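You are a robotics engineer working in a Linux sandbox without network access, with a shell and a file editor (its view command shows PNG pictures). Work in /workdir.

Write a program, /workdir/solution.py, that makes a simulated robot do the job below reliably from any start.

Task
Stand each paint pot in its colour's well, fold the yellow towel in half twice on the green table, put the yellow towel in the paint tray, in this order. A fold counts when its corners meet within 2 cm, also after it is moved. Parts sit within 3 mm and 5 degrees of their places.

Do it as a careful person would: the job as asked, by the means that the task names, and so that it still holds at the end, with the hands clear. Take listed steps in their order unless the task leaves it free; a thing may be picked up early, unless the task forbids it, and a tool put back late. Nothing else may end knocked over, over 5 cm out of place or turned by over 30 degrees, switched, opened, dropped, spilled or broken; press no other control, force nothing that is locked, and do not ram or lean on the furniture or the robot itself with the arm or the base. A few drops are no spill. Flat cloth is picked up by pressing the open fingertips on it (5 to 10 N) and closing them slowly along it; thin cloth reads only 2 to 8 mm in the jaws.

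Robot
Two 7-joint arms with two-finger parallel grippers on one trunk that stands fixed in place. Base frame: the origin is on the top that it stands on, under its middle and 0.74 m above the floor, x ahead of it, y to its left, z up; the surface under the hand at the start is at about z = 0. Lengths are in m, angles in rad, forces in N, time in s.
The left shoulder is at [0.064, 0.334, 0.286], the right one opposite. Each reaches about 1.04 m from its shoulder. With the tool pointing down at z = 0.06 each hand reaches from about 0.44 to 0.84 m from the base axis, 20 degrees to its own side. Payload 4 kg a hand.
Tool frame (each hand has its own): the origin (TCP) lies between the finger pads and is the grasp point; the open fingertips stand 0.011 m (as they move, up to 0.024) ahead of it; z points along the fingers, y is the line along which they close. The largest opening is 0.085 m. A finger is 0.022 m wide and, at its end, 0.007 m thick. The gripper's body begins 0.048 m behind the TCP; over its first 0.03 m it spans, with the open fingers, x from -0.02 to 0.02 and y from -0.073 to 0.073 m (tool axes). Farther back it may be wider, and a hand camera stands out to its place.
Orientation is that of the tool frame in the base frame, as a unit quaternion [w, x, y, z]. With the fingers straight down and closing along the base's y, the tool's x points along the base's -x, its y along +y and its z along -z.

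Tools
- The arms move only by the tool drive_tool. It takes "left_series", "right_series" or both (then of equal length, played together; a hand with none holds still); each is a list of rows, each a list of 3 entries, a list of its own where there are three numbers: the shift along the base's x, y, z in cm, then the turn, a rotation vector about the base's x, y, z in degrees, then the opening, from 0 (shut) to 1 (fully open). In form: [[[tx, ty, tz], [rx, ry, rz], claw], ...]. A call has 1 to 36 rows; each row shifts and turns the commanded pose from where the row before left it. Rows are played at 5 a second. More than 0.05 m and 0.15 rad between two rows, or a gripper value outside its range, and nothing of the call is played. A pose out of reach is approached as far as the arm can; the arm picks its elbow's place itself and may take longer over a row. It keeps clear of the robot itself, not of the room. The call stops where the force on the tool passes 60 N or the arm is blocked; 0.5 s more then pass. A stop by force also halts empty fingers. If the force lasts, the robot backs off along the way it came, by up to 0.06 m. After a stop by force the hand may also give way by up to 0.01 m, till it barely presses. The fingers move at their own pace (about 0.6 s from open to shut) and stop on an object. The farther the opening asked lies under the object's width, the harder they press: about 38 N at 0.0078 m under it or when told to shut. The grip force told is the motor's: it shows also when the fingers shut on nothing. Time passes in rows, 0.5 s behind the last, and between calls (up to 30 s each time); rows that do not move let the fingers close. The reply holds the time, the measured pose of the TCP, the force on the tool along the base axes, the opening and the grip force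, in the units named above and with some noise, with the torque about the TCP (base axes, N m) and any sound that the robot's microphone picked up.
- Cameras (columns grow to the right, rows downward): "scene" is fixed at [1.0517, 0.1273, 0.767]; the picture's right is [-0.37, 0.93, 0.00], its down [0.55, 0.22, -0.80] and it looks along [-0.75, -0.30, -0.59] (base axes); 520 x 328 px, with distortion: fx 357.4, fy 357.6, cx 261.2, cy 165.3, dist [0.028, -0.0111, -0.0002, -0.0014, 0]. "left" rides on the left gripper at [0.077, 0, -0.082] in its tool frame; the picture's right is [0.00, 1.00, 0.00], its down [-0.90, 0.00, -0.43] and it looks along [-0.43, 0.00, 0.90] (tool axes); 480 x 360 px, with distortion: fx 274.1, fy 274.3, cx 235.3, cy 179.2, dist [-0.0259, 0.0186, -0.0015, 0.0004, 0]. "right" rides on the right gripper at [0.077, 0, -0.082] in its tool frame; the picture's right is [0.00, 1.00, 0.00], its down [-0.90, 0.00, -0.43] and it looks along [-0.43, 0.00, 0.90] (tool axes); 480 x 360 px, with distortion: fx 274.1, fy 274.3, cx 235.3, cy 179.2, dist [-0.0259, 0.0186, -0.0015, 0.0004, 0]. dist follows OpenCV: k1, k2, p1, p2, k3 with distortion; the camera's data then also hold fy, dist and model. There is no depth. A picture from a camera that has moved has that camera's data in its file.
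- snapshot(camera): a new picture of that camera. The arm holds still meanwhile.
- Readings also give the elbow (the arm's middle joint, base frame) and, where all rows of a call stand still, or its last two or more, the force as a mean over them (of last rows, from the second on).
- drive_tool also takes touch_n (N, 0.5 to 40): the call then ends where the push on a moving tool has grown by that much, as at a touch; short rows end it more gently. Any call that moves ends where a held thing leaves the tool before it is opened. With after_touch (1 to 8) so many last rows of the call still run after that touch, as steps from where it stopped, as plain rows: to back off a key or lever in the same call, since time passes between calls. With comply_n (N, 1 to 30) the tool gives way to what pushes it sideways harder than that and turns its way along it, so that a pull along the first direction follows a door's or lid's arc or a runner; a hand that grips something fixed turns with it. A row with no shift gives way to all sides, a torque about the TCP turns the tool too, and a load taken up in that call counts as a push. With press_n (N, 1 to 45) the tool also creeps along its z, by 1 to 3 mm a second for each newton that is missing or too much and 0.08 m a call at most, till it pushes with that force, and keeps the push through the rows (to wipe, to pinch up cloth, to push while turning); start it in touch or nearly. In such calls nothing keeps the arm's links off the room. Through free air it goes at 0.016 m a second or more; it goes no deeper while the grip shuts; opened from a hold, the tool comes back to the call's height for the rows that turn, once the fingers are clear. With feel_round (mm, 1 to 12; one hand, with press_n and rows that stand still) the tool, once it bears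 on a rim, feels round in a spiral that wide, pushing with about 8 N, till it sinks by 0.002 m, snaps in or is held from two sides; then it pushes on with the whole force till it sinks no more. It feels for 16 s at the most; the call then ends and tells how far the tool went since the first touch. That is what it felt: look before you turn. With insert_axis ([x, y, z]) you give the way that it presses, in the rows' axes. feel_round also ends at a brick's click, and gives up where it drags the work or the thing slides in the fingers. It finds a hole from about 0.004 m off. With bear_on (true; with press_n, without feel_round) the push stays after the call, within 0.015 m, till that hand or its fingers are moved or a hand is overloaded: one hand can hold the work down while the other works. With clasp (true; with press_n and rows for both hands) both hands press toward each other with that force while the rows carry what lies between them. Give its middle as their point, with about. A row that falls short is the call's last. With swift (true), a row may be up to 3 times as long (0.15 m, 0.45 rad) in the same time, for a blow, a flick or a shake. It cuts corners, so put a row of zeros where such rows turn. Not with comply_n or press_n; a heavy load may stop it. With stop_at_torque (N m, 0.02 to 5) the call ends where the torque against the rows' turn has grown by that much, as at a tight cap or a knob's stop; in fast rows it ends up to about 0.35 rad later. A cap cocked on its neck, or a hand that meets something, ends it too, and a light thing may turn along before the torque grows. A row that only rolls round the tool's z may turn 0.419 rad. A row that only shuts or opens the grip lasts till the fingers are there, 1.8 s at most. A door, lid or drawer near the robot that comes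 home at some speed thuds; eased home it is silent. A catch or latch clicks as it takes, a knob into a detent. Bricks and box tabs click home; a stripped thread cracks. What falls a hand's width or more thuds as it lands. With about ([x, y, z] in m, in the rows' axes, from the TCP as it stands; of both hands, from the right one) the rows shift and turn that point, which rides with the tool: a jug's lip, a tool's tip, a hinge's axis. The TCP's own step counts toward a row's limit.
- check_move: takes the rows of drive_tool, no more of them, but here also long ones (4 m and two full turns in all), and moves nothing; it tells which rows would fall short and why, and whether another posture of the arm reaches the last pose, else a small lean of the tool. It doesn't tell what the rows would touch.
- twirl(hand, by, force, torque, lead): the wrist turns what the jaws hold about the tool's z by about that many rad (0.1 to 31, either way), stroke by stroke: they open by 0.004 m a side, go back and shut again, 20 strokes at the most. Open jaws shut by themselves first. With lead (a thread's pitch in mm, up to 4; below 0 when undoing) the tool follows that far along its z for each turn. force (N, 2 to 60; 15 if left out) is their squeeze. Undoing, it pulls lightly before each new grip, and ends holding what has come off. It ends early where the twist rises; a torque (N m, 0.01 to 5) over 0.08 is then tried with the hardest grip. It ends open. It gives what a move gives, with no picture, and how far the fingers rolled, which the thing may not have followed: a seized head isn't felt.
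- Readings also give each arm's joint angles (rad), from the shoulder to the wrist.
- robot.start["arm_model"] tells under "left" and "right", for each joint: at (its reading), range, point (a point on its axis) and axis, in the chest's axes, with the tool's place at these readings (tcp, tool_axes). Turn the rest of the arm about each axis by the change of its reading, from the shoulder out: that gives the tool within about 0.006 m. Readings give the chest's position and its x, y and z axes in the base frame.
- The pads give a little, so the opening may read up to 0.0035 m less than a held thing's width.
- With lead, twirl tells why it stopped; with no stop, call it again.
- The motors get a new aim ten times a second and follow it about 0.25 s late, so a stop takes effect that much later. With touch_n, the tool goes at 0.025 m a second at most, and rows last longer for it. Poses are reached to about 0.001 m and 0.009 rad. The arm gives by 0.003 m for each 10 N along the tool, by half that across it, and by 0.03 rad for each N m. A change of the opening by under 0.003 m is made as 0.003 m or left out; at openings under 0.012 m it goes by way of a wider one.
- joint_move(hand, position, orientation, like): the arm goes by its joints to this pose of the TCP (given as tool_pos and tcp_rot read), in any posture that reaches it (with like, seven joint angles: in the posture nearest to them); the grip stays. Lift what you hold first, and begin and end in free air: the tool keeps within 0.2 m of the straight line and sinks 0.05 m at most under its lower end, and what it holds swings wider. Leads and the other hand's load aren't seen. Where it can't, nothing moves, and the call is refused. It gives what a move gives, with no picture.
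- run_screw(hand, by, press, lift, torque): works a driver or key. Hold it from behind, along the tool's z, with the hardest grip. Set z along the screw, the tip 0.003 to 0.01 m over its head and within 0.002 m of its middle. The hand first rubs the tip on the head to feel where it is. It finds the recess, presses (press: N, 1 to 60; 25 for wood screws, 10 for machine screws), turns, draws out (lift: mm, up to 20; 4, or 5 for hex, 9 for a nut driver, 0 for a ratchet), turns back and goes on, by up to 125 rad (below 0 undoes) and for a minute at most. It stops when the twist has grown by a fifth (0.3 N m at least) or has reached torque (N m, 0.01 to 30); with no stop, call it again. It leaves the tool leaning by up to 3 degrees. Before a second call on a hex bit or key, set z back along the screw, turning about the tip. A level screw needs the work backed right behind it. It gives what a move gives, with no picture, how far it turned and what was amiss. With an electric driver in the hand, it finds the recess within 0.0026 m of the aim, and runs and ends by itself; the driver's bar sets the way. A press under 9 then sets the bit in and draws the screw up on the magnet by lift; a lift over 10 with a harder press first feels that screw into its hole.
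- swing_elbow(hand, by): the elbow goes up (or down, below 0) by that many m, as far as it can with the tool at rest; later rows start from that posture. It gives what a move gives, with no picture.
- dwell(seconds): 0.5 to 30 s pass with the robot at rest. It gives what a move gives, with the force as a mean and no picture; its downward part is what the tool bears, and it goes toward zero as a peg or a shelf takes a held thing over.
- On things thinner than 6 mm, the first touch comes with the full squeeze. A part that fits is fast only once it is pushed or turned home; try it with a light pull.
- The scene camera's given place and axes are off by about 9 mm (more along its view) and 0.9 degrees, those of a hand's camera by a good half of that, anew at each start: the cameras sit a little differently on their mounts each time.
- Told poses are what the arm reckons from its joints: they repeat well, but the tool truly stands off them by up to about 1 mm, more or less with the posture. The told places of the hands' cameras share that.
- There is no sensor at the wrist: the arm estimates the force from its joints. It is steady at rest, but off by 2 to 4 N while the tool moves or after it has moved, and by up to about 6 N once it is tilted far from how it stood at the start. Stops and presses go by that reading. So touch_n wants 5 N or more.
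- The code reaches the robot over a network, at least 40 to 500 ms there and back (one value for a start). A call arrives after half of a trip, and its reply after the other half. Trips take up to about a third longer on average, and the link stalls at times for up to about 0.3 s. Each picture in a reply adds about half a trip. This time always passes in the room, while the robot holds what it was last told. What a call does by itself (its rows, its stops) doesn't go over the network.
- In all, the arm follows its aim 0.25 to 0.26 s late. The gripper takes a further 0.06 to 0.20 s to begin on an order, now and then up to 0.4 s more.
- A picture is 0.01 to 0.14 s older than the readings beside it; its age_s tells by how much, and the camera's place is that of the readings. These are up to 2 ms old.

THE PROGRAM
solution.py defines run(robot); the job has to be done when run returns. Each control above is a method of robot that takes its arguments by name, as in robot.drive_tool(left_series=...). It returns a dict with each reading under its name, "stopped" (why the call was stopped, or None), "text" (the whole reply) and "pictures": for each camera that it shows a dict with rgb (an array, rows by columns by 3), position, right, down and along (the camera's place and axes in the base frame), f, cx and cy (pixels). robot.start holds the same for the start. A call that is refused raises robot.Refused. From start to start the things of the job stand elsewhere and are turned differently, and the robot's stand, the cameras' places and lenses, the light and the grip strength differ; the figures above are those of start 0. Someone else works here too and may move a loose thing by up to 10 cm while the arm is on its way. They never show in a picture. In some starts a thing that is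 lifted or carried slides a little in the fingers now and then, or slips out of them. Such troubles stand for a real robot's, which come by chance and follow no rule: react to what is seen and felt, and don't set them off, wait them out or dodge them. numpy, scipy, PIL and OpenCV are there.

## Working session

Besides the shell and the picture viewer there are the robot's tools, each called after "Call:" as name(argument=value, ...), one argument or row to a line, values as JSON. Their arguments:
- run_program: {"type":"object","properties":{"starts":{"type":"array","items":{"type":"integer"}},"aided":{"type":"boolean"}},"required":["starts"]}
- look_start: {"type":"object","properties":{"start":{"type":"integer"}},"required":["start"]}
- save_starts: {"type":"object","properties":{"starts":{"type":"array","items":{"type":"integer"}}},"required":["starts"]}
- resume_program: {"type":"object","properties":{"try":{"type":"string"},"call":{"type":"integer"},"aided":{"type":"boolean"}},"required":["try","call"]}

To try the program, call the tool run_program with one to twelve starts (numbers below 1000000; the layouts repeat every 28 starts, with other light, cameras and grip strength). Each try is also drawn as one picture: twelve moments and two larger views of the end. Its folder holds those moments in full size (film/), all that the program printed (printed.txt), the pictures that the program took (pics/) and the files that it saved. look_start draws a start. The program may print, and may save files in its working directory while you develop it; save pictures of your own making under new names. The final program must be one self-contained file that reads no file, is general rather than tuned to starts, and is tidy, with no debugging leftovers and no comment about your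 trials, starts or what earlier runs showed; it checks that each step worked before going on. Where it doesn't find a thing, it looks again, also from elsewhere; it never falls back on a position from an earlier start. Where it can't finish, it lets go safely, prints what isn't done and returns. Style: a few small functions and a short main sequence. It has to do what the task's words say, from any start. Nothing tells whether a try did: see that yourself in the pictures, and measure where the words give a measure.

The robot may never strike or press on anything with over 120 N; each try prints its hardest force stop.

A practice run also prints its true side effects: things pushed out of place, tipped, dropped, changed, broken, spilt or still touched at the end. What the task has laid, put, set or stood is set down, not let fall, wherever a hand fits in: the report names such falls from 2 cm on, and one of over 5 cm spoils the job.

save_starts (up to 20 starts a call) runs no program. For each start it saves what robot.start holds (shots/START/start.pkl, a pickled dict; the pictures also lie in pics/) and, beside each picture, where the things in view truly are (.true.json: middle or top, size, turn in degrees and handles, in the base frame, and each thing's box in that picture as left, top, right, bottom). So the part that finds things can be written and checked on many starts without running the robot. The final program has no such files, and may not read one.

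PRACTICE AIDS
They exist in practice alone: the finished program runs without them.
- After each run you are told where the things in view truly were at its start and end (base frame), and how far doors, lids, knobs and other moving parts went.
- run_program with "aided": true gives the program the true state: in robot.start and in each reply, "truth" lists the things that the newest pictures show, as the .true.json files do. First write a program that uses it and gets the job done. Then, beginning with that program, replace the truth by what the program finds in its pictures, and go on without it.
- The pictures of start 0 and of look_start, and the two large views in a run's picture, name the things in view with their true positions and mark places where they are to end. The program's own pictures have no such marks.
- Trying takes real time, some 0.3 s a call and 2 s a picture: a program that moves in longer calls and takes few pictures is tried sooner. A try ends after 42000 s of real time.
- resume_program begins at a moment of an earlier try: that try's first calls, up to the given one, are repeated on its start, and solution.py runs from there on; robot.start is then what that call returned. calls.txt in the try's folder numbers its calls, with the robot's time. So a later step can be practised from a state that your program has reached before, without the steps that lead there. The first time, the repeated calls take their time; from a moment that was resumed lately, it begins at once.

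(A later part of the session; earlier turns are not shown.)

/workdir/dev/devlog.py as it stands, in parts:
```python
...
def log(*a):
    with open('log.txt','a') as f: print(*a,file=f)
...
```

```bash
cd /workdir; cat dev/p5_main.py; cat dev/p1_motion.py
```

```text
def towel_in_tray(eyes):
    """The towel's outline in the tray's axes, or None where the tray holds no towel."""
    picture = eyes.look(eyes.tray.world([0, -0.01]), 0.36)
    if picture is None:
        raise GiveUp("the towel could not be checked in the tray")
    eyes.follow_tray(picture)
    picture.hide([eyes.well(number).hull(0.004) for number in range(len(WELLS))])
    grid = plan_grid(Rectangle([0, 0], 0, [0.25, 0.16]), CELL) + [0, 0.075]
    colours, seen = picture.look_at(raised(eyes.tray.world(grid), 0.012))
    yellow = ndimage.binary_opening(is_yellow(colours) & (colours[..., 1] > 0.53) & seen, iterations=2)
    outline = Outline(grid, ndimage.binary_closing(yellow, iterations=5), yellow)
    return outline if outline.share > 0.1 and eyes.tray.depth(eyes.tray.world(outline.points.mean(0))) > 0.05 else None


def put_towel_away(arms, eyes):
    """Does whichever step the towel's outline calls for, till it lies folded in the tray."""
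    bench = Bench(arms, eyes)
    for _ in range(12):
        try:
            outline = bench.survey()
            bench.folds = max((folds for folds in range(1, bench.folds + 1) if outline.is_folded(folds)), default=0)
            step = (first_fold, second_fold, into_tray)[bench.folds]
            step(bench, outline)
        except Mishap:
            bench.put_down()
            continue
        outline = towel_in_tray(eyes) if step is into_tray else None
        if outline is not None:
            if 2 * outline.box().half.max() > SIZES[2, 0] + 0.025:
                raise GiveUp("the towel lies in the tray, but no longer neatly folded")
            return
    raise GiveUp("the towel is not folded twice and laid in the tray")


def run(robot):
    arms = Arms(robot)
    eyes = Eyes(arms)
    left_to_do = "the pots and the towel"
    try:
        eyes.survey()
        fill_wells(arms, eyes)
        left_to_do = "the towel"
        put_towel_away(arms, eyes)
    except (GiveUp, robot.Refused) as reason:
        print(f"Not done: {left_to_do}; {reason}.")
    for hand in HANDS if arms.table else ():
        arms.rest(hand)
"""Stand the paint pots in their wells, fold the towel twice and lay it in the tray."""
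from collections import namedtuple
from contextlib import suppress
from itertools import product

import cv2
import numpy as np
from scipy import ndimage
from scipy.optimize import least_squares
from scipy.spatial.transform import Rotation

# A pose is [x, y, z, yaw, tilt, roll] in m and degrees. At yaw 0 the fingers close along the base's y and
# the camera is on the -x side; tilt leans the hand about the closing line (below 0: to the camera's side), and
# roll leans it across that line.

HANDS, SIDE = ("left", "right"), {"left": 1, "right": -1}
SHOULDER = {"left": np.array([0.06, 0.33, 0.286]), "right": np.array([0.06, -0.33, 0.286])}
UPPER_ARM, FOREARM, HAND_LENGTH = 0.4208, 0.3143, 0.3095
FULL_GAP, TIP = 0.085, 0.024
TRAVEL_Z = 0.16


class GiveUp(Exception):
    """A step cannot be finished."""


# ---------------------------------------------------------------- small geometry

def wrap(degrees):
    return (degrees + 180.0) % 360.0 - 180.0


def unit(v):
    return v / np.maximum(np.linalg.norm(v, axis=-1, keepdims=True), 1e-9)


def heading(v):
    return np.degrees(np.arctan2(v[..., 1], v[..., 0]))


def direction(degrees):
    return np.stack([np.cos(np.radians(degrees)), np.sin(np.radians(degrees))], -1)


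def left_of(v):
    return np.stack([-v[..., 1], v[..., 0]], -1)


def distance(a, b):
    return np.linalg.norm(np.asarray(a) - np.asarray(b), axis=-1)


def pose_at(xy, z, yaw, tilt=0.0, roll=0.0):
    return np.array([xy[0], xy[1], z, yaw, tilt, roll], float)


def at_height(pose, z):
    return pose_at(pose, z, *pose[3:])


def lifted(pose, by):
    return at_height(pose, pose[2] + by)


def tool_axes(poses):
    """Rotation matrices whose columns are the tool's x, y and z."""
    turns = Rotation.from_euler("ZYX", np.reshape(poses[..., 3:], (-1, 3)), degrees=True)
    return turns.as_matrix().reshape(poses.shape[:-1] + (3, 3)) * [-1, 1, -1]


def tool_angles(axes, near):
    """Yaw, tilt and roll of a tool frame, with the yaw in the same turn as near."""
    angles = Rotation.from_matrix(axes * [-1, 1, -1]).as_euler("ZYX", degrees=True)
    angles[..., 0] = near + wrap(angles[..., 0] - near)
    return angles


def finger_length(opening):
    """How far the fingertips stand ahead of the TCP; they swing back as they open."""
    return TIP - 0.053 * (1 - np.sqrt(1 - np.clip(0.746 * np.asarray(opening) - 0.088, 0, 1) ** 2))


def with_tips_at(poses, opening=0.0):
    """The poses that bring the fingertips, not the TCP, to the given places."""
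    poses = np.array(poses, float)
    poses[..., :3] -= finger_length(opening) * tool_axes(poses)[..., 2]
    return poses


# ---------------------------------------------------------------- the arms' reach and room

def balls_along(a, b, count, radius):
    """Balls [x, y, z, r] on the line from a to b."""
    a, b = np.asarray(a, float)[..., None, :], np.asarray(b, float)[..., None, :]
    centres = a + (b - a) * np.linspace(0, 1, count)[:, None]
    return np.concatenate([centres, np.full(centres.shape[:-1] + (1,), radius)], -1)


TRUNK = np.vstack([balls_along([-0.008, 0, 0.1], [-0.17, 0, 0.9], 22, 0.028),
                   balls_along([-0.09, 0, 0.082], [0.04, 0, 0.082], 6, 0.034), [[0, 0, 0.02, 0.052]]]
                  + [balls_along(s * [1, 1, 0], s - [0, 0, 0.1], 6, 0.05) for s in SHOULDER.values()]
                  + [balls_along(s - [0, 0, 0.05], s, 2, 0.062) for s in SHOULDER.values()])


def hand_balls(opening):
    """The hand in its tool frame: six balls for the fingers, then body, cameras and wrist."""
    half = opening * FULL_GAP / 2
    sides = [[0, half + 0.003, 0.013, 0.011], [0, half + 0.009, -0.01, 0.013], [0, half + 0.014, -0.036, 0.018],
             [0, 0.045, -0.07, 0.028], [0.06, 0.025, -0.17, 0.03]]
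    middle = [[0.085, 0, -0.092, 0.028], [0, 0, -0.09, 0.04], [0, 0, -0.14, 0.047], [0, 0, -0.19, 0.047],
              [0, 0, -0.25, 0.05], [0, 0, -HAND_LENGTH, 0.06]]
    return np.array([[x, s * y, z, r] for x, y, z, r in sides for s in (1, -1)] + middle)


def carried(poses, local):
    """Points or balls of the tool frame in the base frame."""
    centres = poses[..., None, :3] + np.einsum("...ij,kj->...ki", tool_axes(poses), local[:, :3])
    return np.concatenate([centres, np.broadcast_to(local[:, 3:], centres.shape[:-1] + local[0, 3:].shape)], -1)


def posture(hand, poses):
    """Elbow, wrist and the least angle (degrees) that a joint has to spare, with the elbow up."""
    axes = tool_axes(poses)
    wrist = poses[..., :3] - HAND_LENGTH * axes[..., 2]
    reach = wrist - SHOULDER[hand]
    span = np.linalg.norm(reach, axis=-1)
    outward = unit(reach * [1, 1, 0])
    lift = np.arcsin(reach[..., 2] / span) + np.arccos(
        np.clip((UPPER_ARM ** 2 + span ** 2 - FOREARM ** 2) / (2 * UPPER_ARM * span), -1, 1))
    elbow = SHOULDER[hand] + UPPER_ARM * (np.cos(lift)[..., None] * outward + np.sin(lift)[..., None] * [0, 0, 1])
    forearm = unit(wrist - elbow)
    hinge = unit(np.cross(forearm, axes[..., 2]))

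    def angle(a, b):
        return np.degrees(np.arccos(np.clip(np.sum(a * b, -1), -1, 1)))

    elbow_bend, wrist_bend = angle(unit(elbow - SHOULDER[hand]), forearm), angle(forearm, axes[..., 2])
    spare = [143 - elbow_bend, elbow_bend - 20, 114 - wrist_bend, wrist_bend - 12,
             166 - angle(hinge, -axes[..., 1]), 120 - angle(hinge, np.cross([0, 0, 1], outward)),
             165 - np.abs(heading(outward))]
    return elbow, wrist, np.min(spare, 0)


def arm_balls(hand, poses, opening, elbow=None):
    """Balls that cover the hand (first 16), the forearm (5) and the upper arm (5)."""
    planned_elbow, wrist, _ = posture(hand, poses)
    elbow = planned_elbow if elbow is None else elbow
    return np.concatenate([carried(poses, hand_balls(opening)),
                           balls_along(wrist + 0.2 * (elbow - wrist), elbow, 5, 0.055),
                           balls_along(elbow + 0.15 * (SHOULDER[hand] - elbow),
                                       elbow + 0.85 * (SHOULDER[hand] - elbow), 5, 0.055)], -2)


def ball_gap(a, b):
    """The least gap between two sets of balls."""
    gaps = distance(a[..., :, None, :3], b[..., None, :, :3]) - a[..., :, None, 3] - b[..., None, :, 3]
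    return gaps.min((-1, -2), initial=1.0)


class Rectangle:
    """A level rectangle: its middle, the heading of its own x and its half sizes."""

    def __init__(self, middle, yaw, half):
        self.middle, self.yaw, self.half = np.array(middle, float), float(yaw), np.array(half, float)
        self.axes = np.array([direction(self.yaw), direction(self.yaw + 90.0)])

    def local(self, xy):
        return (np.asarray(xy)[..., :2] - self.middle) @ self.axes.T

    def world(self, local):
        return self.middle + np.asarray(local) @ self.axes

    def place(self):
        return np.r_[self.middle, self.yaw]

    def corners(self):
        return self.world(self.half * [[-1, -1], [1, -1], [1, 1], [-1, 1]])

    def depth(self, xy):
        """How far inside the points lie; below 0 outside."""
        return (self.half - np.abs(self.local(xy))).min(-1)


class Arms:
    """Moves the hands, and keeps them off the trunk, each other, the wall and the things on the table."""

    def __init__(self, robot):
        self.robot = robot
        self.reading = dict(robot.start)
        self.opening = {hand: min(1.0, self.gap(hand) / FULL_GAP) for hand in HANDS}
        self.table = None
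        self.things = {}
        self.load = {}
        self.random = np.random.default_rng(0)

    def gap(self, hand):
        return self.reading[hand + "_finger_gap"]

    def pose(self, hand):
        """Where the hand is; its yaw is counted so that it follows the last joint without a jump."""
        w, x, y, z = self.reading[hand + "_tcp_rot"]
        axes, position = Rotation.from_quat([x, y, z, w]).as_matrix(), np.array(self.reading[hand + "_tool_pos"])
        last_joint = np.degrees(self.reading[hand + "_joint angles"][6]) * -SIDE[hand]
        bearing = heading(position - HAND_LENGTH * axes[:, 2] - SHOULDER[hand])
        return np.r_[position, tool_angles(axes, bearing + 180 + last_joint)]

    def tips(self, hand):
        pose = self.pose(hand)
        return pose[:3] + finger_length(self.opening[hand]) * tool_axes(pose)[:, 2]

    @staticmethod
    def bearing(hand, poses):
        return heading(poses[..., :3] - HAND_LENGTH * tool_axes(poses)[..., 2] - SHOULDER[hand])

    def twist(self, hand, poses):
        """How far the last joint is turned from its middle."""
        return wrap(poses[..., 3] - self.bearing(hand, poses) - 180)

    def unwound(self, hand, pose):
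        """The same pose with the yaw that the last joint can take."""
        return pose_at(pose, pose[2], self.bearing(hand, pose) + 180 + self.twist(hand, pose), *pose[4:])

    def room(self, hand, poses, opening=None, ignore=(), other=None):
        """For each pose the least clearance in m; a joint near its end counts 1 mm a degree.

        other gives the other hand's poses; by default it stays where it is, with False it is left out."""
        poses = np.atleast_2d(poses)
        balls = arm_balls(hand, poses, self.opening[hand] if opening is None else opening)
        gaps = [posture(hand, poses)[2] / 1000, ball_gap(balls[:, :21], TRUNK) - 0.005,
                ball_gap(balls[:, :14], balls[:, 21:]), (balls[:, 6:, 2] - balls[:, 6:, 3]).min(1) - 0.012]
        partner = other_hand(hand)
        if other is None:
            elbow = np.array(self.reading[partner + "_elbow"])
            gaps.append(ball_gap(balls, arm_balls(partner, self.pose(partner), self.opening[partner], elbow)) - 0.02)
        elif other is not False:
            gaps.append(ball_gap(balls, arm_balls(partner, np.atleast_2d(other), self.opening[partner])) - 0.01)
        things = [b for name, b in self.things.items() if name not in ignore]
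        if things:
            gaps.append(ball_gap(balls[:, :16], np.vstack(things)))
        if hand in self.load:
            gaps.append(ball_gap(carried(poses, self.load[hand]), np.vstack(things + [TRUNK])))
        if self.table is not None:
            sill = np.where(balls[..., 2] - balls[..., 3] < 0.14, 0.045, 0.005)
            local = self.table.local(balls)
            gaps.append((local[..., 0] + self.table.half[0] - balls[..., 3] - sill).min(1))
            gaps.append((self.table.half[1] + 0.25 - np.abs(local[..., 1])).min(1))
        return np.min(gaps, 0)

    def line(self, start, goal, count):
        return start + (goal - start) * np.linspace(0, 1, count + 1)[1:, None]

    def arc(self, hand, start, goal):
        """Poses from start to goal that swing about the arm's own foot."""
        ends = np.array([start, goal])
        offset = ends[:, :2] - SHOULDER[hand][:2]
        ends[:, 0], ends[:, 1] = np.linalg.norm(offset, axis=1), heading(offset)
        change = np.abs(ends[1] - ends[0])
        length = np.linalg.norm([change[0], change[2], np.radians(change[1]) * ends[:, 0].max()])
        poses = self.line(ends[0], ends[1], int(max(length / 0.048, np.linalg.norm(change[3:]) / 7.5)) + 1)
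        poses[:, :2] = SHOULDER[hand][:2] + poses[:, :1] * direction(poses[:, 1])
        return poses

    def route(self, hand, goal, lowest=TRAVEL_Z):
        """A clear way to goal: up, round about at a safe height, and down."""
        start, goal = self.pose(hand), self.unwound(hand, goal)
        first, last = at_height(start, max(start[2], lowest)), at_height(goal, max(goal[2], lowest))
        rise = self.line(start, first, int(np.ceil((first[2] - start[2]) / 0.048)))
        fall = self.line(last, goal, int(np.ceil((last[2] - goal[2]) / 0.048)))
        allowed = min(0.0, self.room(hand, np.array([start, first, last])).min() - 0.003)
        found, trees = [np.vstack([first, self.arc(hand, first, last)])], ([first[None]], [last[None]])
        if self.room(hand, found[0]).min() < allowed:
            found = []
            for attempt in range(500):
                via = self.via(hand, first, last, lowest)
                out, back = [self.grow(hand, tree, via, allowed) for tree in trees]
                if out is not None and back is not None:
                    found.append(np.vstack([out, back[-2::-1]]))
                if len(found) * attempt > 150:
                    break
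        if found:
            return np.vstack([rise, min(found, key=lambda path: len(path) + 100 * path[:, 2].mean())[1:], fall])
        return None

    def grow(self, hand, tree, via, allowed):
        """Leads the tree's root, else the path in it that ends nearest, on to via; None where that is not clear."""
        nearest = min(tree, key=lambda path: distance(path[-1, :4] / [1, 1, 1, 400], via[:4] / [1, 1, 1, 400]))
        for stem in tree[:1] + [nearest] * (nearest is not tree[0]):
            leg = self.arc(hand, stem[-1], via)
            if self.room(hand, leg).min() >= allowed:
                tree.append(np.vstack([stem, leg]))
                return tree[-1]
        return None

    def via(self, hand, start, goal, lowest):
        pose = start + (goal - start) * self.random.uniform(0.05, 0.95)
        swing = heading(pose[:2] - SHOULDER[hand][:2]) + self.random.normal(0, 20)
        xy = SHOULDER[hand][:2] + self.random.uniform(0.15, 0.55) * direction(swing)
        return self.unwound(hand, pose_at(xy, lowest + 0.28 * self.random.uniform() ** 3,
                                          pose[3] + self.random.normal(0, 30), *pose[4:] * self.random.uniform()))

    def play(self, paths, openings=None, **options):
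        """Drives the hands through lists of poses, a row for each; returns why it stopped, if it did."""
        count = max(len(path) for path in paths.values())
        series, stopped = {}, None
        for hand, path in paths.items():
            path = np.vstack([self.pose(hand), path] + [path[-1:]] * (count - len(path)))
            grips = np.broadcast_to((openings or {}).get(hand, self.opening[hand]), count)
            turns = Rotation.from_matrix(tool_axes(path))
            shifts, turns = 100 * np.diff(path[:, :3], axis=0), (turns[1:] * turns[:-1].inv()).as_rotvec(degrees=True)
            series[hand] = [[shift.round(3).tolist(), turn.round(3).tolist(), float(grip)]
                            for shift, turn, grip in zip(shifts, turns, grips)]
        for row in range(0, count, 36):
            reply = self.robot.drive_tool(**{h + "_series": s[row:row + 36] for h, s in series.items()}, **options)
            self.reading.update(reply)
            self.opening.update({hand: rows[row:row + 36][-1][2] for hand, rows in series.items()})
            stopped = reply["stopped"] or next((key for key in reply if "out of reach" in key), None)
            if stopped:
                break
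        return stopped

    def straight(self, stops, step=0.045):
        """Rows along straight lines through each hand's stops, the hands keeping time with each other."""
        chains = {h: np.array([self.pose(h)] + [self.unwound(h, p) for p in poses]) for h, poses in stops.items()}
        changes = np.abs([np.diff(chain, axis=0) for chain in chains.values()])
        counts = np.maximum(np.linalg.norm(changes[..., :3], axis=-1) / step,
                            changes[..., 3:].sum(-1) / 8.4).max(0).astype(int) + 1
        return {hand: np.vstack([self.line(a, b, n) for a, b, n in zip(chain, chain[1:], counts)])
                for hand, chain in chains.items()}

    def leaning(self, hand, tips, yaw, aside):
        """The fingertips at a place, the hand leaning aside (degrees, [x, y]) and along its arm as the joints need."""
        leans = aside + np.outer(sorted(range(-48, 61, 3), key=abs), -unit(tips[:2] - SHOULDER[hand][:2]))
        turns = Rotation.from_rotvec(np.c_[left_of(leans), np.zeros(len(leans))], degrees=True)
        axes = turns.as_matrix() @ tool_axes(pose_at(tips, 0, yaw))
        poses = with_tips_at(np.c_[np.tile(tips, (len(leans), 1)), tool_angles(axes, yaw)])
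        return poses[np.argmax(np.minimum(posture(hand, poses)[2], 8))]

    def pair_room(self, paths):
        return min(self.room(h, path, other=paths.get(other_hand(h))).min() for h, path in paths.items())

    def move(self, hand, *stops, step=0.045, opening=None, **options):
        return self.play(self.straight({hand: stops}, step), None if opening is None else {hand: opening}, **options)

    def grip(self, openings):
        return self.play(self.straight({hand: [self.pose(hand)] for hand in openings}), openings)

    def travel(self, hand, goal, opening=None, lowest=TRAVEL_Z):
        path = self.route(hand, goal, lowest)
        if path is None:
            return "no clear way"
        return self.play({hand: path}, None if opening is None else {hand: opening})

    def untwist(self, hand):
        """Brings the elbow back over the arm's foot when it has drifted aside."""
        if abs(self.reading[hand + "_joint angles"][2]) < 0.45 or self.tips(hand)[2] < 0.07:
            return
        pose, side = self.pose(hand), SIDE[hand]
        (elbow, wrist, _), bearing = posture(hand, pose), self.bearing(hand, pose)
        upper, fore = unit(elbow - SHOULDER[hand]), unit(wrist - elbow)
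        like = [-side * np.radians(bearing), np.arcsin(upper[:2] @ direction(bearing)), 0, np.arccos(upper @ fore), 0,
                np.arccos(fore @ tool_axes(pose)[:, 2]), -side * np.radians(self.twist(hand, pose))]
        try:
            self.reading.update(self.robot.joint_move(hand=hand, position=self.reading[hand + "_tool_pos"],
                                                      orientation=self.reading[hand + "_tcp_rot"],
                                                      like=[float(angle) for angle in like]))
        except self.robot.Refused:
            pass

    def go(self, hand, goal, opening=None, lowest=TRAVEL_Z):
        """Takes an empty hand to goal with the other one out of its way; returns why it did not get there."""
        self.rest(other_hand(hand))
        self.untwist(hand)
        stopped = self.travel(hand, goal, opening, lowest)
        if stopped:
            self.travel(hand, self.rest_pose(hand))
            self.untwist(hand)
            stopped = self.travel(hand, goal, opening, lowest)
        return stopped

    def rest_pose(self, hand):
        """Out of the other arm's way, to its own side."""
        side = SIDE[hand]
        poses = np.array([pose_at(SHOULDER[hand][:2] + reach * direction(side * swing), 0.28, side * swing + 180)
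                          for swing in (65, 50, 35, 20, 5) for reach in (0.33, 0.27)])
        return poses[np.argmax(self.room(hand, poses, other=False) > 0.004)]

    def rest(self, hand):
        if distance(self.pose(hand)[:3], self.rest_pose(hand)[:3]) > 0.05:
            self.travel(hand, self.rest_pose(hand))
            self.untwist(hand)


def other_hand(hand):
    return HANDS[1 - HANDS.index(hand)]
```

```bash
cd /workdir; cat dev/tl.py; cat dev/hooks_towel.py; ls runs | tail -14; python3 dev/tl.py 019 57 | cut -c1-220
```

```text
import sys,re
def show(d,frm=0,to=1e9):
    t=0
    for l in open(d+'/log.txt'):
        l=l.rstrip()
        m=re.match(r'T (.*?) t=(\d+) (\[\[.*\]\]) 01 32: (\d+) (\d+) 03 12: (\d+) (\d+) diag (\d+) (\d+) top (\S+)',l)
        if m:
            t=int(m.group(2))
            if frm<=t<=to: print(m.group(1).replace('survey ','')[:10],t,m.group(3).replace(' ','').replace('],[',' ')[2:-2],'|',*m.groups()[3:7],end=' ' if 'survey' in l else '\n')
            continue
        if not frm<=t<=to: continue
        m=re.match(r'OUTLINE share (\S+) box \[(.*?)\] \[(.*?)\] folded (\S+) (\S+) hems (\S+) over (\[.*?\]) clean ?(.*)',l)
        if m: print('| sh',m.group(1),'sz',*[int(1000*float(x)) for x in m.group(3).split()],'ov',*[int(1000*x) for x in eval(m.group(7))],m.group(8).replace('False','F').replace('True','T').replace(' ',''))
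        elif re.match(r'SCOOPED|AHEAD|RELEASE|PUT DOWN|TIMEUP|IN TRAY|>> (second|into)|\w*Mishap',l): print('  ',l.replace(', ',',')[:150])
if __name__=='__main__':
    for a in sys.argv[2:]:
        s,*r=a.split(':'); print('==',s); show('runs/%s_start%s'%(sys.argv[1],s),*map(int,r))

BENCH=None
def tc():
    t=SPY.thing('yellow towel') if SPY.truth else None
    if t is None or 'own_corners' not in t: return None
    c=np.array(t['own_corners']); return np.c_[BENCH.edge.local(c),c[:,2]]
def tshow(label):
    c=tc()
    if c is None: log('T',label,'none'); return
    d=lambda i,j:int(round(1000*distance(c[i],c[j])))
    log('T',label,'t=%.0f'%SPY.last['clock'],(1000*c).round().astype(int).tolist(),'01 32:',d(0,1),d(3,2),'03 12:',d(0,3),d(1,2),'diag',d(0,2),d(1,3),'top',SPY.thing('yellow towel')['top_z'])
def peek(label,cams=('scene',)):
    if not SPY.start.get('truth'): return
    old=SPY.tag; SPY.tag=label
    for c in cams: SPY.snapshot(camera=c)
    SPY.tag=old; tshow(label)
def _init(r,b,a,e):
    global BENCH
    BENCH=b; log('BENCH',b.edge.place(),'towel_v',b.towel_v); pickle.dump(dict(edge=b.edge.place(),mounts=e.mounts,tray=e.tray.place()),open('bench.pkl','wb'))
hook(Bench,'__init__',_init)
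def _tag(name):
    def f(*a,**k): SPY.tag=name; log('>>',name,[x for x in a if isinstance(x,(int,float))],k or '')
    return f
for _n in ('pull_apart','draw_over_edge','haul_in','offer_hem','bring_to_edge','first_fold','second_fold','into_tray','towel_in_tray'): hook(globals(),_n,None,_tag(_n))
def _survey(o,b):
    box=o.box(); tshow('survey '+SPY.tag)
    log('OUTLINE share %.2f'%o.share,'box',box.place().round(3),(2*box.half).round(3),'folded',o.is_folded(1),o.is_folded(2),'hems %.0f'%b.hems,'over',front_of(o,OUTWARD)[:,0].round(3).tolist(),'clean',[(int(e.yaw),int(2000*e.half[1]),bool(o.has_clean_hem(e))) for e in [o.hem(range(a,a+90,3)) for a in (-45,45,135,225)] if e] if not b.folds else '')
hook(Bench,'survey',_survey)
hook(Bench,'slide',lambda r,b,s:log('SLIDE',r,np.array(s)[:,[0,-1]].round(3).tolist()))
def _scoop(b,*a,**k): SPY.tag='scoop'
hook(Bench,'scoop',lambda r,b,o,i,*x:(log("SCOOPED",list(b.cameras.values()),b.depths.round(3),[(b.tips(h).round(3).tolist(),b.arms.gap(h)) for h in HANDS]),peek('scooped',HANDS)),_scoop)
hook(Bench,'corners_ahead',lambda r,b,w:(log('AHEAD',r[0].round(3).tolist(),round(r[1],3),'tips',[b.tips(h).round(3).tolist() for h in HANDS]),tshow('ahead'),peek('ahead')),lambda b,w:setattr(SPY,'tag','ahead'))
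hook(Bench,'release',None,lambda b,w:(log('RELEASE',w,[(b.tips(h).round(3).tolist(),b.arms.gap(h)) for h in HANDS]),peek('release',HANDS+('scene',))))
def _lead(r,b,*stops,**k):
    if abs(stops[-1][0]-0.035)<1e-9 or stops[-1][2]>0.26: peek('hang')
hook(Bench,'lead',_lead)
hook(Bench,'put_down',None,lambda b:log('PUT DOWN',traceback.format_exc().strip().splitlines()[-1][:140]))
hook(globals(),'towel_in_tray',lambda o,e:(log('IN TRAY',o and (round(o.share,2),o.box().place().round(3),(2*o.box().half).round(3))),tshow('tray')))
class TimeUp(BaseException): pass
CAP=[1e9]
def _cap(*a,**k):
    if SPY.last['clock']>CAP[0] or time.time()-_T0>REAL_CAP: raise TimeUp()
hook(Bench,'survey',None,_cap); hook(globals(),'move_pot',None,_cap)
_run=run
def run(robot):
    global SPY
    SPY=Spy(robot); CAP[0]=SPY.last['clock']+SIM_CAP
    try: _run(SPY)
    except TimeUp: print('time up'); log('TIMEUP')
    except Exception: log(traceback.format_exc()); print(traceback.format_exc()[-400:])
    if BENCH and tc() is not None: c=tc(); print('t=%.0f'%SPY.last['clock'],'spread %.0f'%(1000*max(distance(a,b) for a in c for b in c)))
018_start49
018_start50
019_start57
019_start60
019_start63
019_start68
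019_start72
019_start73
019_start76
019_start78
019_start79
019_start81
019_start82
019_start93
== 57
 347 -224,-123,1 -206,10,1 -335,94,1 -283,-112,1 | 134 212 60 154 | sh 0.26 sz 200 223 ov -195 -177 []
pull_apart 359 -283,-248,1 -81,-36,1 -62,113,1 -329,35,1 | 294 278 287 150 | sh 0.56 sz 374 287 ov -13 -105 [(-171,287,T)]
draw_over_ 374 -265,-208,4 13,-142,-117 8,147,-70 -313,80,1 | 311 335 292 293 | sh 0.76 sz 326 302 ov 7 7 [(-171,292,T)]
haul_in 385 -295,-221,3 13,-116,-61 -2,169,1 -379,58,1 | 332 393 291 292 | sh 0.90 sz 396 302 ov 9 7 [(-162,289,T)]
haul_in 396 -298,-221,3 -12,-135,1 -78,153,1 -380,58,1 | 299 317 291 296 | sh 0.78 sz 323 301 ov -67 -13 [(-165,290,T)]
offer_hem 406 -290,-169,3 11,-149,0 11,143,-35 -314,123,1 | 302 328 293 294 | sh 0.77 sz 324 303 ov 7 17 [(-174,291,T)]
haul_in 417 -327,-172,3 -62,-142,1 -35,153,1 -356,118,1 | 267 323 291 295 | sh 0.74 sz 326 304 ov -37 -55 [(-3,270,T),(-174,291,T)]
haul_in 428 -327,-172,3 11,-150,0 16,140,-21 -356,118,1 | 339 373 291 291 | sh 0.89 sz 370 307 ov 9 15 [(-174,290,T)]
   SCOOPED [-1,-1] [0.013 0.015] [([0.005,0.113,0.008],0.0024),([0.004,-0.12,0.007],0.0016)]
scooped 442 -328,-170,3 11,-143,20 21,127,40 -349,123,1 | 340 372 294 271
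hang 448 26,-128,-68 35,-140,329 35,129,350 23,163,-44 | 397 396 292 270
   AHEAD [[-0.069,0.169],[-0.049,-0.129]] 0.004 tips [[-0.125,0.117,0.085],[-0.126,-0.117,0.084]]
ahead 455 -51,-124,1 -123,-141,99 -119,128,120 -75,166,2 | 123 132 291 270
ahead 455 -51,-124,1 -123,-141,99 -119,128,120 -75,166,2 | 123 132 291 270
hang 460 72,-127,-67 35,-140,329 34,129,350 73,162,-40 | 398 393 290 270
   AHEAD [[-0.071,0.171],[-0.051,-0.129]] 0.007 tips [[-0.124,0.116,0.084],[-0.124,-0.117,0.087]]
ahead 466 -51,-123,1 -122,-141,101 -118,127,119 -77,168,3 | 124 130 292 269
ahead 466 -51,-123,1 -122,-141,101 -118,127,119 -77,168,3 | 124 130 292 269
   PUT DOWN <run_path>.Mishap: the towel is not smooth yet and has to be taken by its other hem
   RELEASE 0 [([-0.25,0.116,0.024],0.0019),([-0.251,-0.117,0.024],0.0019)]
release 477 -50,-123,1 -249,-143,35 -250,128,60 -77,168,3 | 203 186 292 272
ahead 487 -50,-123,1 -225,-142,26 -221,146,12 -77,168,3 | 178 146 292 288 | sh 0.51 sz 220 305 ov -73 -51 [(6,293,T)]
offer_hem 497 14,-145,0 -161,-149,25 -130,138,12 15,147,0 | 177 146 292 289 | sh 0.51 sz 214 304 ov 15 15 [(0,294,T)]
   SCOOPED [-1,-1] [0.013 0.013] [([0.005,0.116,0.006],0.0016),([0.005,-0.115,0.007],0.0016)]
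scooped 510 10,-145,16 -157,-149,25 -126,138,12 12,141,21 | 167 138 286 289
hang 516 35,-146,326 54,-139,-71 36,152,-67 34,140,330 | 398 397 286 292
   AHEAD [[-0.023,0.153],[-0.021,-0.147]] 0.003 tips [[-0.125,0.115,0.085],[-0.126,-0.115,0.085]]
ahead 522 -123,-146,95 -23,-143,2 -25,150,4 -122,140,100 | 137 137 286 293
ahead 522 -123,-146,95 -23,-143,2 -25,150,4 -122,140,100 | 137 137 286 293
   RELEASE 1 [([-0.034,0.122,0.01],0.0016),([-0.033,-0.109,0.01],0.0016)]
release 526 -28,-139,19 -18,-147,2 -7,146,5 -27,147,24 | 21 28 286 293
ahead 536 -17,-139,3 -14,-147,1 -5,146,3 -19,151,4 | 9 15 290 293 | sh 0.52 sz 206 306 ov -5 -11 
   >> second_fold []
bring_to_e 554 5,82,3 13,83,1 -281,102,2 -285,87,4 | 8 16 290 295 | sh 0.52 sz 311 204 ov 15 9 
bring_to_e 564 5,96,3 12,98,1 -283,100,1 -287,85,4 | 8 16 292 295 | sh 0.52 sz 310 204 ov 15 17 
   SCOOPED [-1,-1] [0.013 0.015] [([0.005,0.083,0.01],0.0029),([0.005,-0.084,0.008],0.0024)]
scooped 577 10,94,19 12,95,21 -271,105,1 -276,89,4 | 3 17 286 284
   AHEAD [[-0.203,0.109],[-0.209,-0.091]] 0.01 tips [[-0.095,0.083,0.078],[-0.095,-0.083,0.081]]
ahead 581 -96,93,88 -96,94,91 -192,108,1 -198,92,4 | 3 17 132 132
ahead 581 -96,93,88 -95,94,91 -192,108,1 -198,92,4 | 3 17 132 133
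   RELEASE -1 [([-0.195,0.097,0.011],0.0024),([-0.199,-0.069,0.012],0.0024)]
release 584 -197,107,21 -196,108,25 -207,109,1 -213,93,4 | 4 17 27 26
ahead 594 -212,109,3 -211,112,4 -207,110,1 -213,94,3 | 3 17 15 5 | sh 0.26 sz 155 209 ov -63 -75 
   >> into_tray []
bring_to_e 608 11,73,4 14,71,4 11,70,1 -5,75,3 | 4 17 16 4 | sh 0.26 sz 209 156 ov 19 21 
   SCOOPED [1,1] [0.017 0.019] [([0.005,0.054,0.014],0.004),([0.005,-0.059,0.015],0.0043)]
scooped 622 12,69,26 13,67,32 9,68,19 4,73,10 | 6 11 18 14
   RELEASE 1 [([-0.136,0.404,0.019],0.0036),([-0.136,0.29,0.021],0.004)]
release 634 -130,417,32 -128,413,38 -132,416,25 -138,422,16 | 7 12 19 14
   IN TRAY (np.float64(0.22),array([0.006,0.018,0.   ]),array([0.202,0.156]))
tray 648 -116,418,8 -111,415,8 -119,416,6 -132,424,8 | 6 15 17 8
```

```bash
cd /workdir; python3 dev/tl.py 019 93 | grep -v '^scooped\|^hang' | uniq | cut -c1-200
```

```text
== 93
 490 -308,-122,1 -249,17,1 -346,120,1 -374,-26,1 | 151 149 117 141 | sh 0.21 sz 151 247 ov -223 -247 []
pull_apart 504 -317,-274,1 -129,-32,1 -59,118,1 -370,8,1 | 306 330 287 166 | sh 0.54 sz 393 291 ov -31 -31 [(-171,287,T)]
draw_over_ 521 -290,-212,1 -13,-115,-81 3,114,-66 -319,80,1 | 305 331 294 230 | sh 0.73 sz 328 303 ov 7 9 [(-174,293,T)]
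haul_in 531 -322,-221,1 9,-88,-1 -5,134,1 -383,62,1 | 357 385 290 223 | sh 0.87 sz 386 304 ov -1 15 [(3,260,F),(-168,292,T)]
haul_in 540 -322,-221,1 -67,-80,1 -84,142,1 -383,62,1 | 291 310 290 223 | sh 0.69 sz 311 317 ov -79 -61 [(3,248,F),(-168,292,T)]
offer_hem 551 -293,-184,1 12,-89,-6 9,133,-3 -294,105,1 | 320 304 289 222 | sh 0.71 sz 316 309 ov 9 17 [(3,260,F),(-180,292,T)]
   SCOOPED [-1,-1] [0.013 0.013] [([0.005,0.103,0.007],0.0021),([0.005,-0.093,0.006],0.0024)]
   PUT DOWN <run_path>.Mishap: the towel is not smooth yet and has to be taken by its other hem
   RELEASE 0 [([-0.25,0.098,0.025],0.0021),([-0.25,-0.098,0.024],0.0024)]
release 586 -69,-189,1 -248,-92,33 -251,125,36 -45,104,1 | 206 210 294 217
scoop 596 -69,-189,1 -287,-87,5 -271,130,6 -45,104,1 | 241 228 294 218 | sh 0.58 sz 244 302 ov -45 -63 [(-3,290,T),(174,247,F)]
offer_hem 605 12,-147,-3 -213,-63,5 -214,154,6 14,146,-2 | 240 228 293 217 | sh 0.57 sz 241 301 ov 15 15 [(0,294,T),(177,246,F)]
   SCOOPED [-1,-1] [0.013 0.013] [([0.006,0.112,0.008],0.0018),([0.005,-0.117,0.009],0.0021)]
   AHEAD [[-0.027,0.161],[-0.025,-0.139]] 0.002 tips [[-0.124,0.115,0.084],[-0.126,-0.114,0.085]]
ahead 631 -125,-142,91 -27,-138,1 -28,158,1 -122,143,97 | 133 135 285 296
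   RELEASE 1 [([-0.039,0.13,0.01],0.0018),([-0.037,-0.1,0.01],0.0021)]
release 634 -34,-128,18 -17,-138,1 -5,157,1 -34,158,21 | 26 35 286 295
ahead 644 -24,-129,11 -14,-138,1 -4,158,1 -27,161,4 | 17 23 290 296 | sh 0.53 sz 212 304 ov -3 -11 
   >> second_fold []
bring_to_e 663 11,67,2 17,76,0 -278,107,1 -282,82,3 | 11 25 293 297 | sh 0.51 sz 309 205 ov 17 7 
bring_to_e 673 10,83,2 15,92,1 -280,102,1 -283,76,4 | 10 26 293 295 | sh 0.51 sz 304 205 ov 17 15 
   SCOOPED [-1,-1] [0.015 0.013] [([0.005,0.076,0.008],0.0028),([0.005,-0.084,0.007],0.0028)]
   AHEAD [[-0.195,0.115],[-0.211,-0.087]] 0.008 tips [[-0.095,0.08,0.08],[-0.095,-0.08,0.081]]
ahead 690 -96,86,90 -95,93,93 -187,115,1 -192,89,4 | 8 27 129 132
ahead 690 -95,86,90 -95,93,93 -187,115,1 -192,89,4 | 8 27 130 132
   RELEASE -1 [([-0.186,0.098,0.011],0.0024),([-0.201,-0.062,0.01],0.0028)]
release 694 -187,104,21 -187,111,25 -196,122,1 -203,96,3 | 8 27 25 28
ahead 704 -202,105,4 -202,114,4 -196,122,1 -203,96,3 | 9 27 9 10 | sh 0.26 sz 158 210 ov -53 -79 
   >> into_tray []
bring_to_e 718 -2,76,4 7,76,4 12,72,-8 -11,75,3 | 9 26 9 14 | sh 0.26 sz 210 151 ov 13 21 
bring_to_e 727 8,74,4 17,73,4 18,70,-13 -1,74,3 | 9 25 9 17 | sh 0.26 sz 207 152 ov 21 19 
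   SCOOPED [1,1] [0.019 0.017] [([0.006,0.054,0.014],0.0056),([0.005,-0.054,0.011],0.0032)]
   RELEASE 1 [([-0.138,0.402,0.019],0.0053),([-0.138,0.292,0.019],0.0028)]
release 754 -130,413,38 -125,408,48 -134,413,25 -134,414,26 | 12 1 13 25
   IN TRAY (np.float64(0.22),array([ 0.02 , 0.027,-6.934]),array([0.189,0.152]))
tray 769 -113,416,12 -101,411,14 -97,412,6 -122,417,10 | 13 26 9 9
```

```bash
cd /workdir; python3 dev/tl.py 019 60 | grep -v '^hang' | uniq | cut -c1-200
```

```text
== 60
 306 -337,-106,1 -244,-10,1 -276,145,1 -414,-28,1 | 134 221 110 158 | sh 0.24 sz 235 187 ov -239 -273 []
pull_apart 320 -198,-216,1 -93,-2,2 1,185,1 -312,51,1 | 238 340 290 209 | sh 0.55 sz 374 295 ov 19 11 [(-156,290,T)]
draw_over_ 334 -256,-207,1 16,-119,-123 10,165,-59 -315,76,1 | 312 342 289 291 | sh 0.76 sz 339 300 ov 9 5 [(-168,292,T)]
haul_in 345 -309,-210,1 13,-116,-62 -7,167,1 -342,75,1 | 341 347 287 291 | sh 0.86 sz 396 299 ov 7 7 [(-174,289,T)]
haul_in 355 -328,-213,1 -4,-118,2 -87,163,1 -345,76,1 | 338 272 289 293 | sh 0.75 sz 360 302 ov -69 -7 [(12,227,T),(-177,292,T)]
offer_hem 365 -316,-194,1 15,-151,-1 9,139,-29 -333,91,1 | 334 347 286 291 | sh 0.80 sz 364 295 ov 7 15 [(-177,288,T)]
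haul_in 375 -325,-196,1 -63,-144,2 -36,149,1 -334,92,1 | 267 303 288 294 | sh 0.70 sz 305 341 ov -33 -57 [(-9,234,T),(-177,292,T)]
haul_in 385 -312,-188,1 11,-149,0 9,142,-29 -324,98,1 | 325 337 286 292 | sh 0.79 sz 350 305 ov 7 13 [(-177,288,T)]
haul_in 395 -318,-191,1 -60,-140,2 -43,154,1 -325,97,1 | 263 288 288 294 | sh 0.69 sz 292 342 ov -39 -53 [(-180,290,T)]
haul_in 406 -292,-178,1 10,-145,1 9,145,-29 -271,108,1 | 304 284 287 292 | sh 0.70 sz 311 322 ov 7 15 [(177,288,T)]
haul_in 418 -326,-193,1 -75,-145,2 -41,147,1 -318,95,1 | 256 282 288 294 | sh 0.66 sz 286 352 ov -37 -65 [(-180,288,T)]
haul_in 420 -326,-193,1 -75,-145,2 -41,147,1 -318,95,1 | 256 282 288 294 | sh 0.66 sz 286 353 ov -37 -65 [(-180,288,T)]
pull_apart 432 -399,-137,1 -27,-262,2 17,16,-53 -307,134,1 | 392 349 286 287 | sh 0.95 sz 395 302 ov 15 -15 [(162,262,T)]
draw_over_ 448 -373,-197,1 19,-211,-3 18,80,-21 -359,88,1 | 392 378 285 292 | sh 0.97 sz 393 302 ov 15 17 [(0,298,F),(177,290,T)]
haul_in 459 -365,-198,1 -56,-146,2 -51,150,1 -365,88,1 | 313 320 286 296 | sh 0.77 sz 329 345 ov -47 -55 [(-3,288,T),(-180,288,T)]
offer_hem 470 -342,-193,1 7,-149,2 12,145,-3 -376,88,1 | 352 392 283 294 | sh 0.93 sz 398 302 ov 15 11 [(0,296,T),(-174,287,T)]
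   SCOOPED [-1,-1] [0.013 0.013] [([0.005,0.114,0.007],0.0017),([0.005,-0.118,0.006],0.0017)]
scooped 484 -341,-193,1 10,-145,17 11,143,18 -374,90,1 | 355 389 285 288
   AHEAD [[-0.041,0.149],[-0.039,-0.149]] 0.006 tips [[-0.124,0.117,0.084],[-0.125,-0.115,0.085]]
ahead 496 -39,-147,1 -123,-142,95 -122,145,97 -42,141,1 | 126 125 288 287
   RELEASE 1 [([-0.053,0.12,0.011],0.0017),([-0.051,-0.112,0.01],0.0017)]
release 499 -38,-147,1 -46,-140,20 -47,149,22 -40,142,1 | 22 23 289 289
ahead 508 -36,-147,1 -37,-140,4 -40,151,2 -40,142,1 | 8 9 289 291 | sh 0.51 sz 200 304 ov -39 -35 
   >> second_fold []
bring_to_e 527 17,82,1 10,81,4 -281,97,2 -273,98,1 | 8 8 290 291 | sh 0.51 sz 308 203 ov 17 11 
bring_to_e 537 16,97,1 10,96,4 -282,97,2 -275,98,1 | 7 7 291 292 | sh 0.51 sz 306 202 ov 17 19 
   SCOOPED [-1,-1] [0.015 0.017] [([0.004,0.082,0.008],0.0027),([0.005,-0.084,0.008],0.0027)]
scooped 550 11,95,20 11,93,20 -276,93,1 -268,95,1 | 2 8 280 288
   AHEAD [[-0.201,0.099],[-0.197,-0.099]] 0.003 tips [[-0.095,0.083,0.08],[-0.095,-0.083,0.081]]
ahead 554 -94,96,94 -95,94,94 -198,95,1 -190,97,1 | 2 8 134 139
   RELEASE -1 [([-0.192,0.088,0.01],0.0027),([-0.185,-0.077,0.012],0.0037)]
release 557 -191,102,24 -192,99,24 -212,95,3 -204,97,1 | 3 8 27 29
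ahead 569 -206,102,6 -210,100,2 -212,94,2 -204,97,1 | 6 9 7 6 | sh 0.26 sz 158 206 ov -57 -59 
   >> into_tray []
bring_to_e 585 17,66,5 15,71,2 9,73,2 12,64,0 | 6 10 7 6 | sh 0.26 sz 209 156 ov 21 17 
   SCOOPED [1,1] [0.019 0.015] [([0.005,0.052,0.01],0.0044),([0.005,-0.063,0.011],0.0048)]
scooped 599 14,62,35 13,65,32 9,70,19 9,62,17 | 4 8 19 14
   RELEASE 1 [([-0.135,0.405,0.019],0.0044),([-0.136,0.289,0.018],0.0044)]
release 613 -125,414,42 -125,418,40 -131,423,27 -131,415,25 | 4 8 18 15
   IN TRAY (np.float64(0.23),array([-0.   , 0.025,-4.399]),array([0.187,0.159]))
tray 626 -106,415,9 -108,420,6 -120,425,7 -119,417,6 | 6 8 13 13
```

```bash
cd /workdir; cat > dev/stage.py <<'E'
import sys,re,glob,numpy as np
def rows(d):
    out=[];last=None
    for l in open(d+'/log.txt'):
        m=re.match(r'T (.*?) t=(\d+) (\[\[.*\]\]) 01',l)
        if m: last=np.array(eval(m.group(3))); out.append(('T',m.group(1),last))
        elif l.startswith('RELEASE'): out.append(('R',l.split()[1],np.array([t for t,g in eval(l.split(' ',2)[2])])*1000))
        elif l.startswith('AHEAD'): out.append(('A','',np.array(eval(re.match(r'AHEAD (\[\[.*?\]\])',l).group(1)))*1000))
        elif l.startswith('SCOOPED'): out.append(('S',l,None))
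        elif l.startswith('>> second_fold'): out.append(('2','',None))
        elif l.startswith('>> into_tray'): out.append(('3','',None))
    return out
f=lambda a:' '.join('%4d'%x for x in np.ravel(np.round(a)))
if __name__=='__main__':
  for d in sorted(sum([glob.glob('runs/%s_start*'%r) for r in sys.argv[1:]],[])):
    o=rows(d); k=[x[0] for x in o]
    if '3' not in k: continue
    i2=len(k)-1-k[::-1].index('2'); i3=len(k)-1-k[::-1].index('3')
    c1=[x for x in o[:i2] if x[0]=='T'][-1][2]; rel=[x for x in o[:i2] if x[0]=='T' and x[1]=='release'][-1][2]
    up=np.argsort(-rel[:,2])[:2]; up=up[np.argsort(-rel[up,1])]; lo=[i for i in range(4) if i not in up]; lo=np.array(lo)[np.argsort(-rel[lo,1])]
    A=[x for x in o[:i2] if x[0]=='A'][-1][2]; ca=[x for x in o[:i2] if x[0]=='T' and x[1]=='ahead'][-1][2]
    print(d[5:],'up',up,'F1 up-lo L,R',f((c1[up]-c1[lo])[:,:2]),'| seen-true',f(A-ca[lo,:2]),'| lo moved',f((c1[lo]-ca[lo])[:,:2]),'| z',f(c1[up,2]))
E
python3 dev/stage.py 019
```

```text
019_start57 up [3 0] F1 up-lo L,R  -14    5   -3    8 | seen-true    2    3    2   -4 | lo moved   20   -4    9   -4 | z    4    3
019_start60 up [2 1] F1 up-lo L,R    0    9   -1    7 | seen-true    1    8    0   -2 | lo moved    2    1    3    0 | z    2    4
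019_start63 up [2 1] F1 up-lo L,R    6   -5   -2    1 | seen-true   19   15    1   -3 | lo moved   27   13    2    0 | z    7    3
019_start68 up [2 1] F1 up-lo L,R   -3    5   -1    9 | seen-true    2    7    2   -2 | lo moved    6    2    5   -1 | z    2    4
019_start72 up [0 3] F1 up-lo L,R    0    4    8   10 | seen-true    2    5    3    0 | lo moved    3    0    5   -1 | z    3    1
019_start73 up [2 1] F1 up-lo L,R    1    5    1    7 | seen-true    1    6    2   -2 | lo moved    1    1    5    0 | z    2    4
019_start76 up [2 1] F1 up-lo L,R   -1    0   -2    4 | seen-true    6    4    2   -3 | lo moved    9    2    6    1 | z    6    7
019_start78 up [2 1] F1 up-lo L,R   -4    4   -4    4 | seen-true    2    5    1   -2 | lo moved    9    0    6   -2 | z    2    3
019_start79 up [2 1] F1 up-lo L,R   -1    4    1    9 | seen-true    0    4    3    4 | lo moved    3    1   14    0 | z    2    3
019_start81 up [2 1] F1 up-lo L,R    0    2   -2    4 | seen-true    2    4    0   -1 | lo moved    2    4   13    1 | z    3    5
019_start82 up [2 1] F1 up-lo L,R   -4    5    4    5 | seen-true   12   13    2   -1 | lo moved   38    7   -1   -4 | z    6    4
019_start93 up [3 0] F1 up-lo L,R  -23    3  -10    9 | seen-true    1    3    2   -1 | lo moved   24    0   13    0 | z    4   11
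```

```bash
cd /workdir; cat dev/sv2.py; cat dev/devlog.py; cat dev/lab.py | head -50; grep -n 'release\|ahead' runs/019_start93/log.txt | cut -c1-120 | head -40
```

```text
import sys,glob; sys.path.insert(0,'dev')
from viz import *
def sheet(runs,tag,k,out,n=6,res=0.002):
    ims=[]
    for d in sorted(sum([glob.glob(f'runs/{r}_start*') for r in runs],[])):
        P=surveys(d,(tag,))
        if len(P)>k: ims.append(pair_ortho(*P[k],res=res))
    cv2.imwrite(out,grid(ims,n))
if __name__=='__main__': sheet(sys.argv[1].split(','),sys.argv[2],int(sys.argv[3]),'viz/'+sys.argv[4]+'.png')

# ---------------------------------------------------------------- DEV ONLY
import os, time, pickle, re, traceback
np.set_printoptions(precision=4,suppress=True,linewidth=200)
_T0=time.time()
try: START=int(re.search(r'start(\d+)',os.getcwd()).group(1))
except Exception: START=-1
def log(*a):
    with open('log.txt','a') as f: print(*a,file=f)
class Spy:
    """logs every call and keeps pictures with the truth"""
    def __init__(s,robot):
        s._r=robot; s.start=robot.start; s.Refused=robot.Refused; s.truth=robot.start.get('truth'); s.n=0; s.last=dict(robot.start); s.tag=''
    def __getattr__(s,name):
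        def call(**kw):
            rep=getattr(s._r,name)(**kw); s.n+=1
            if rep.get('truth'): s.truth=rep['truth']
            s.last.update({k:v for k,v in rep.items() if k not in('pictures','truth')})
            if name=='snapshot':
                p=rep['pictures'][kw['camera']]
                pickle.dump(dict(pic={k:v for k,v in p.items() if k!='rgb'},png=cv2.imencode('.png',p['rgb'][:,:,::-1])[1],truth=rep.get('truth'),reading={k:v for k,v in s.last.items() if k not in ('pictures','truth','arm_model')},camera=kw['camera'],tag=s.tag),open('s%03d_%s.pkl'%(s.n,kw['camera']),'wb'))
                log('[%d] snap'%s.n,kw['camera'],s.tag)
            elif name=='drive_tool':
                for h in HANDS:
                    if h+'_series' in kw:
                        log('[%d] t=%.1f r=%.0f'%(s.n,rep['clock'],time.time()-_T0),h[0].upper(),len(kw[h+'_series']),{k:v for k,v in kw.items() if 'series' not in k} or '',rep[h+'_tool_pos'],'F',rep[h+'_force'],'gap',rep[h+'_finger_gap'],'q',np.round(rep[h+'_joint angles'],1).tolist(),(rep['stopped'] or '')[:110],[str(v)[:120] for k,v in rep.items() if 'reach' in k or 'sound' in k or 'micro' in k] or '')
            return rep
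        return call
    def thing(s,name):
        t=[t for t in s.truth if t['name']==name and 'centre' in t]
        return t[0] if t else None
    def show(s,label=''):
        t=s.thing('yellow towel')
        if t is None: log('TOWEL not in view'); return None
        c=np.array(t['own_corners'])
        log('TOWEL',label,c.tolist(),'open',t['lies_open'],'top',t['top_z'],'sides',np.round([np.linalg.norm(c[i]-c[(i+1)%4]) for i in range(4)],3),'diag',np.round([np.linalg.norm(c[0]-c[2]),np.linalg.norm(c[1]-c[3])],3),{k:v for k,v in t.items() if k not in('name','own_corners','lies_open','top_z','box','corners')})
        return c
def true_world(arms,truth):
    tr=[t for t in truth if t['name']=='paint tray' and 'centre' in t][0]
    tray=Rectangle(tr['centre'][:2],tr['yaw']-90,[0.175,0.136])
    arms.table=Rectangle(tray.world([-0.135,-0.31]),tray.yaw,[0.34,0.59])
    for t in truth:
        if 'pot' in t['name']: arms.things[t['name']]=balls_along(t['centre'][:2]+[0.012],t['centre'][:2]+[0.033],2,0.02)
    return tray
import sys,glob,pickle,json,re
sys.path.insert(0,'/workdir/dev')
from viz import *
import numpy as np
np.set_printoptions(precision=4,suppress=True,linewidth=200)
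def source(*parts):
    g={}
    exec(compile('\n'.join(open('/workdir/dev/'+p).read() for p in parts),'src','exec'),g); return g
def start(n):
    s=pickle.load(open(f'/workdir/shots/{n}/start.pkl','rb'))
    s['truths']={c:json.load(open(f'/workdir/shots/{n}/pics/000_{c}.true.json'))['things'] for c in ('scene','left','right')}
    return s
NAMES='yellow orange red pink purple blue teal green black'.split()
def true_tray(truth):
    t=[t for t in truth if t['name']=='paint tray' and 'centre' in t]
    return None if not t else np.r_[t[0]['centre'][:2],t[0]['yaw']-90]
def true_pots(truth): return {t['name'].split()[0]:t for t in truth if 'paint pot' in t['name']}
502:[270] snap left release
503:[271] snap right release
504:[272] snap scene release
505:T release t=586 [[-69, -189, 1], [-248, -92, 33], [-251, 125, 36], [-45, 104, 1]] 01 32: 206 210 03 12: 294 217 diag
556:[296] snap left ahead
557:[297] snap right ahead
559:T ahead t=631 [[-125, -142, 91], [-27, -138, 1], [-28, 158, 1], [-122, 143, 97]] 01 32: 133 135 03 12: 285 296 diag 
560:[298] snap scene ahead
561:T ahead t=631 [[-125, -142, 91], [-27, -138, 1], [-28, 158, 1], [-122, 143, 97]] 01 32: 133 135 03 12: 285 296 diag 
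565:[300] snap left release
566:[301] snap right release
567:[302] snap scene release
568:T release t=634 [[-34, -128, 18], [-17, -138, 1], [-5, 157, 1], [-34, 158, 21]] 01 32: 26 35 03 12: 286 295 diag 287
575:[306] snap left ahead
576:[307] snap right ahead
577:T survey ahead t=644 [[-24, -129, 11], [-14, -138, 1], [-4, 158, 1], [-27, 161, 4]] 01 32: 17 23 03 12: 290 296 diag
629:[331] snap left ahead
630:[332] snap right ahead
632:T ahead t=690 [[-96, 86, 90], [-95, 93, 93], [-187, 115, 1], [-192, 89, 4]] 01 32: 8 27 03 12: 129 132 diag 131 132 
633:[333] snap scene ahead
634:T ahead t=690 [[-95, 86, 90], [-95, 93, 93], [-187, 115, 1], [-192, 89, 4]] 01 32: 8 27 03 12: 130 132 diag 131 132 
638:[335] snap left release
639:[336] snap right release
640:[337] snap scene release
641:T release t=694 [[-187, 104, 21], [-187, 111, 25], [-196, 122, 1], [-203, 96, 3]] 01 32: 8 27 03 12: 25 28 diag 28 3
648:[341] snap left ahead
649:[342] snap right ahead
650:T survey ahead t=704 [[-202, 105, 4], [-202, 114, 4], [-196, 122, 1], [-203, 96, 3]] 01 32: 9 27 03 12: 9 10 diag 18
705:[367] snap left release
706:[368] snap right release
707:[369] snap scene release
708:T release t=754 [[-130, 413, 38], [-125, 408, 48], [-134, 413, 25], [-134, 414, 26]] 01 32: 12 1 03 12: 13 25 diag 1
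```

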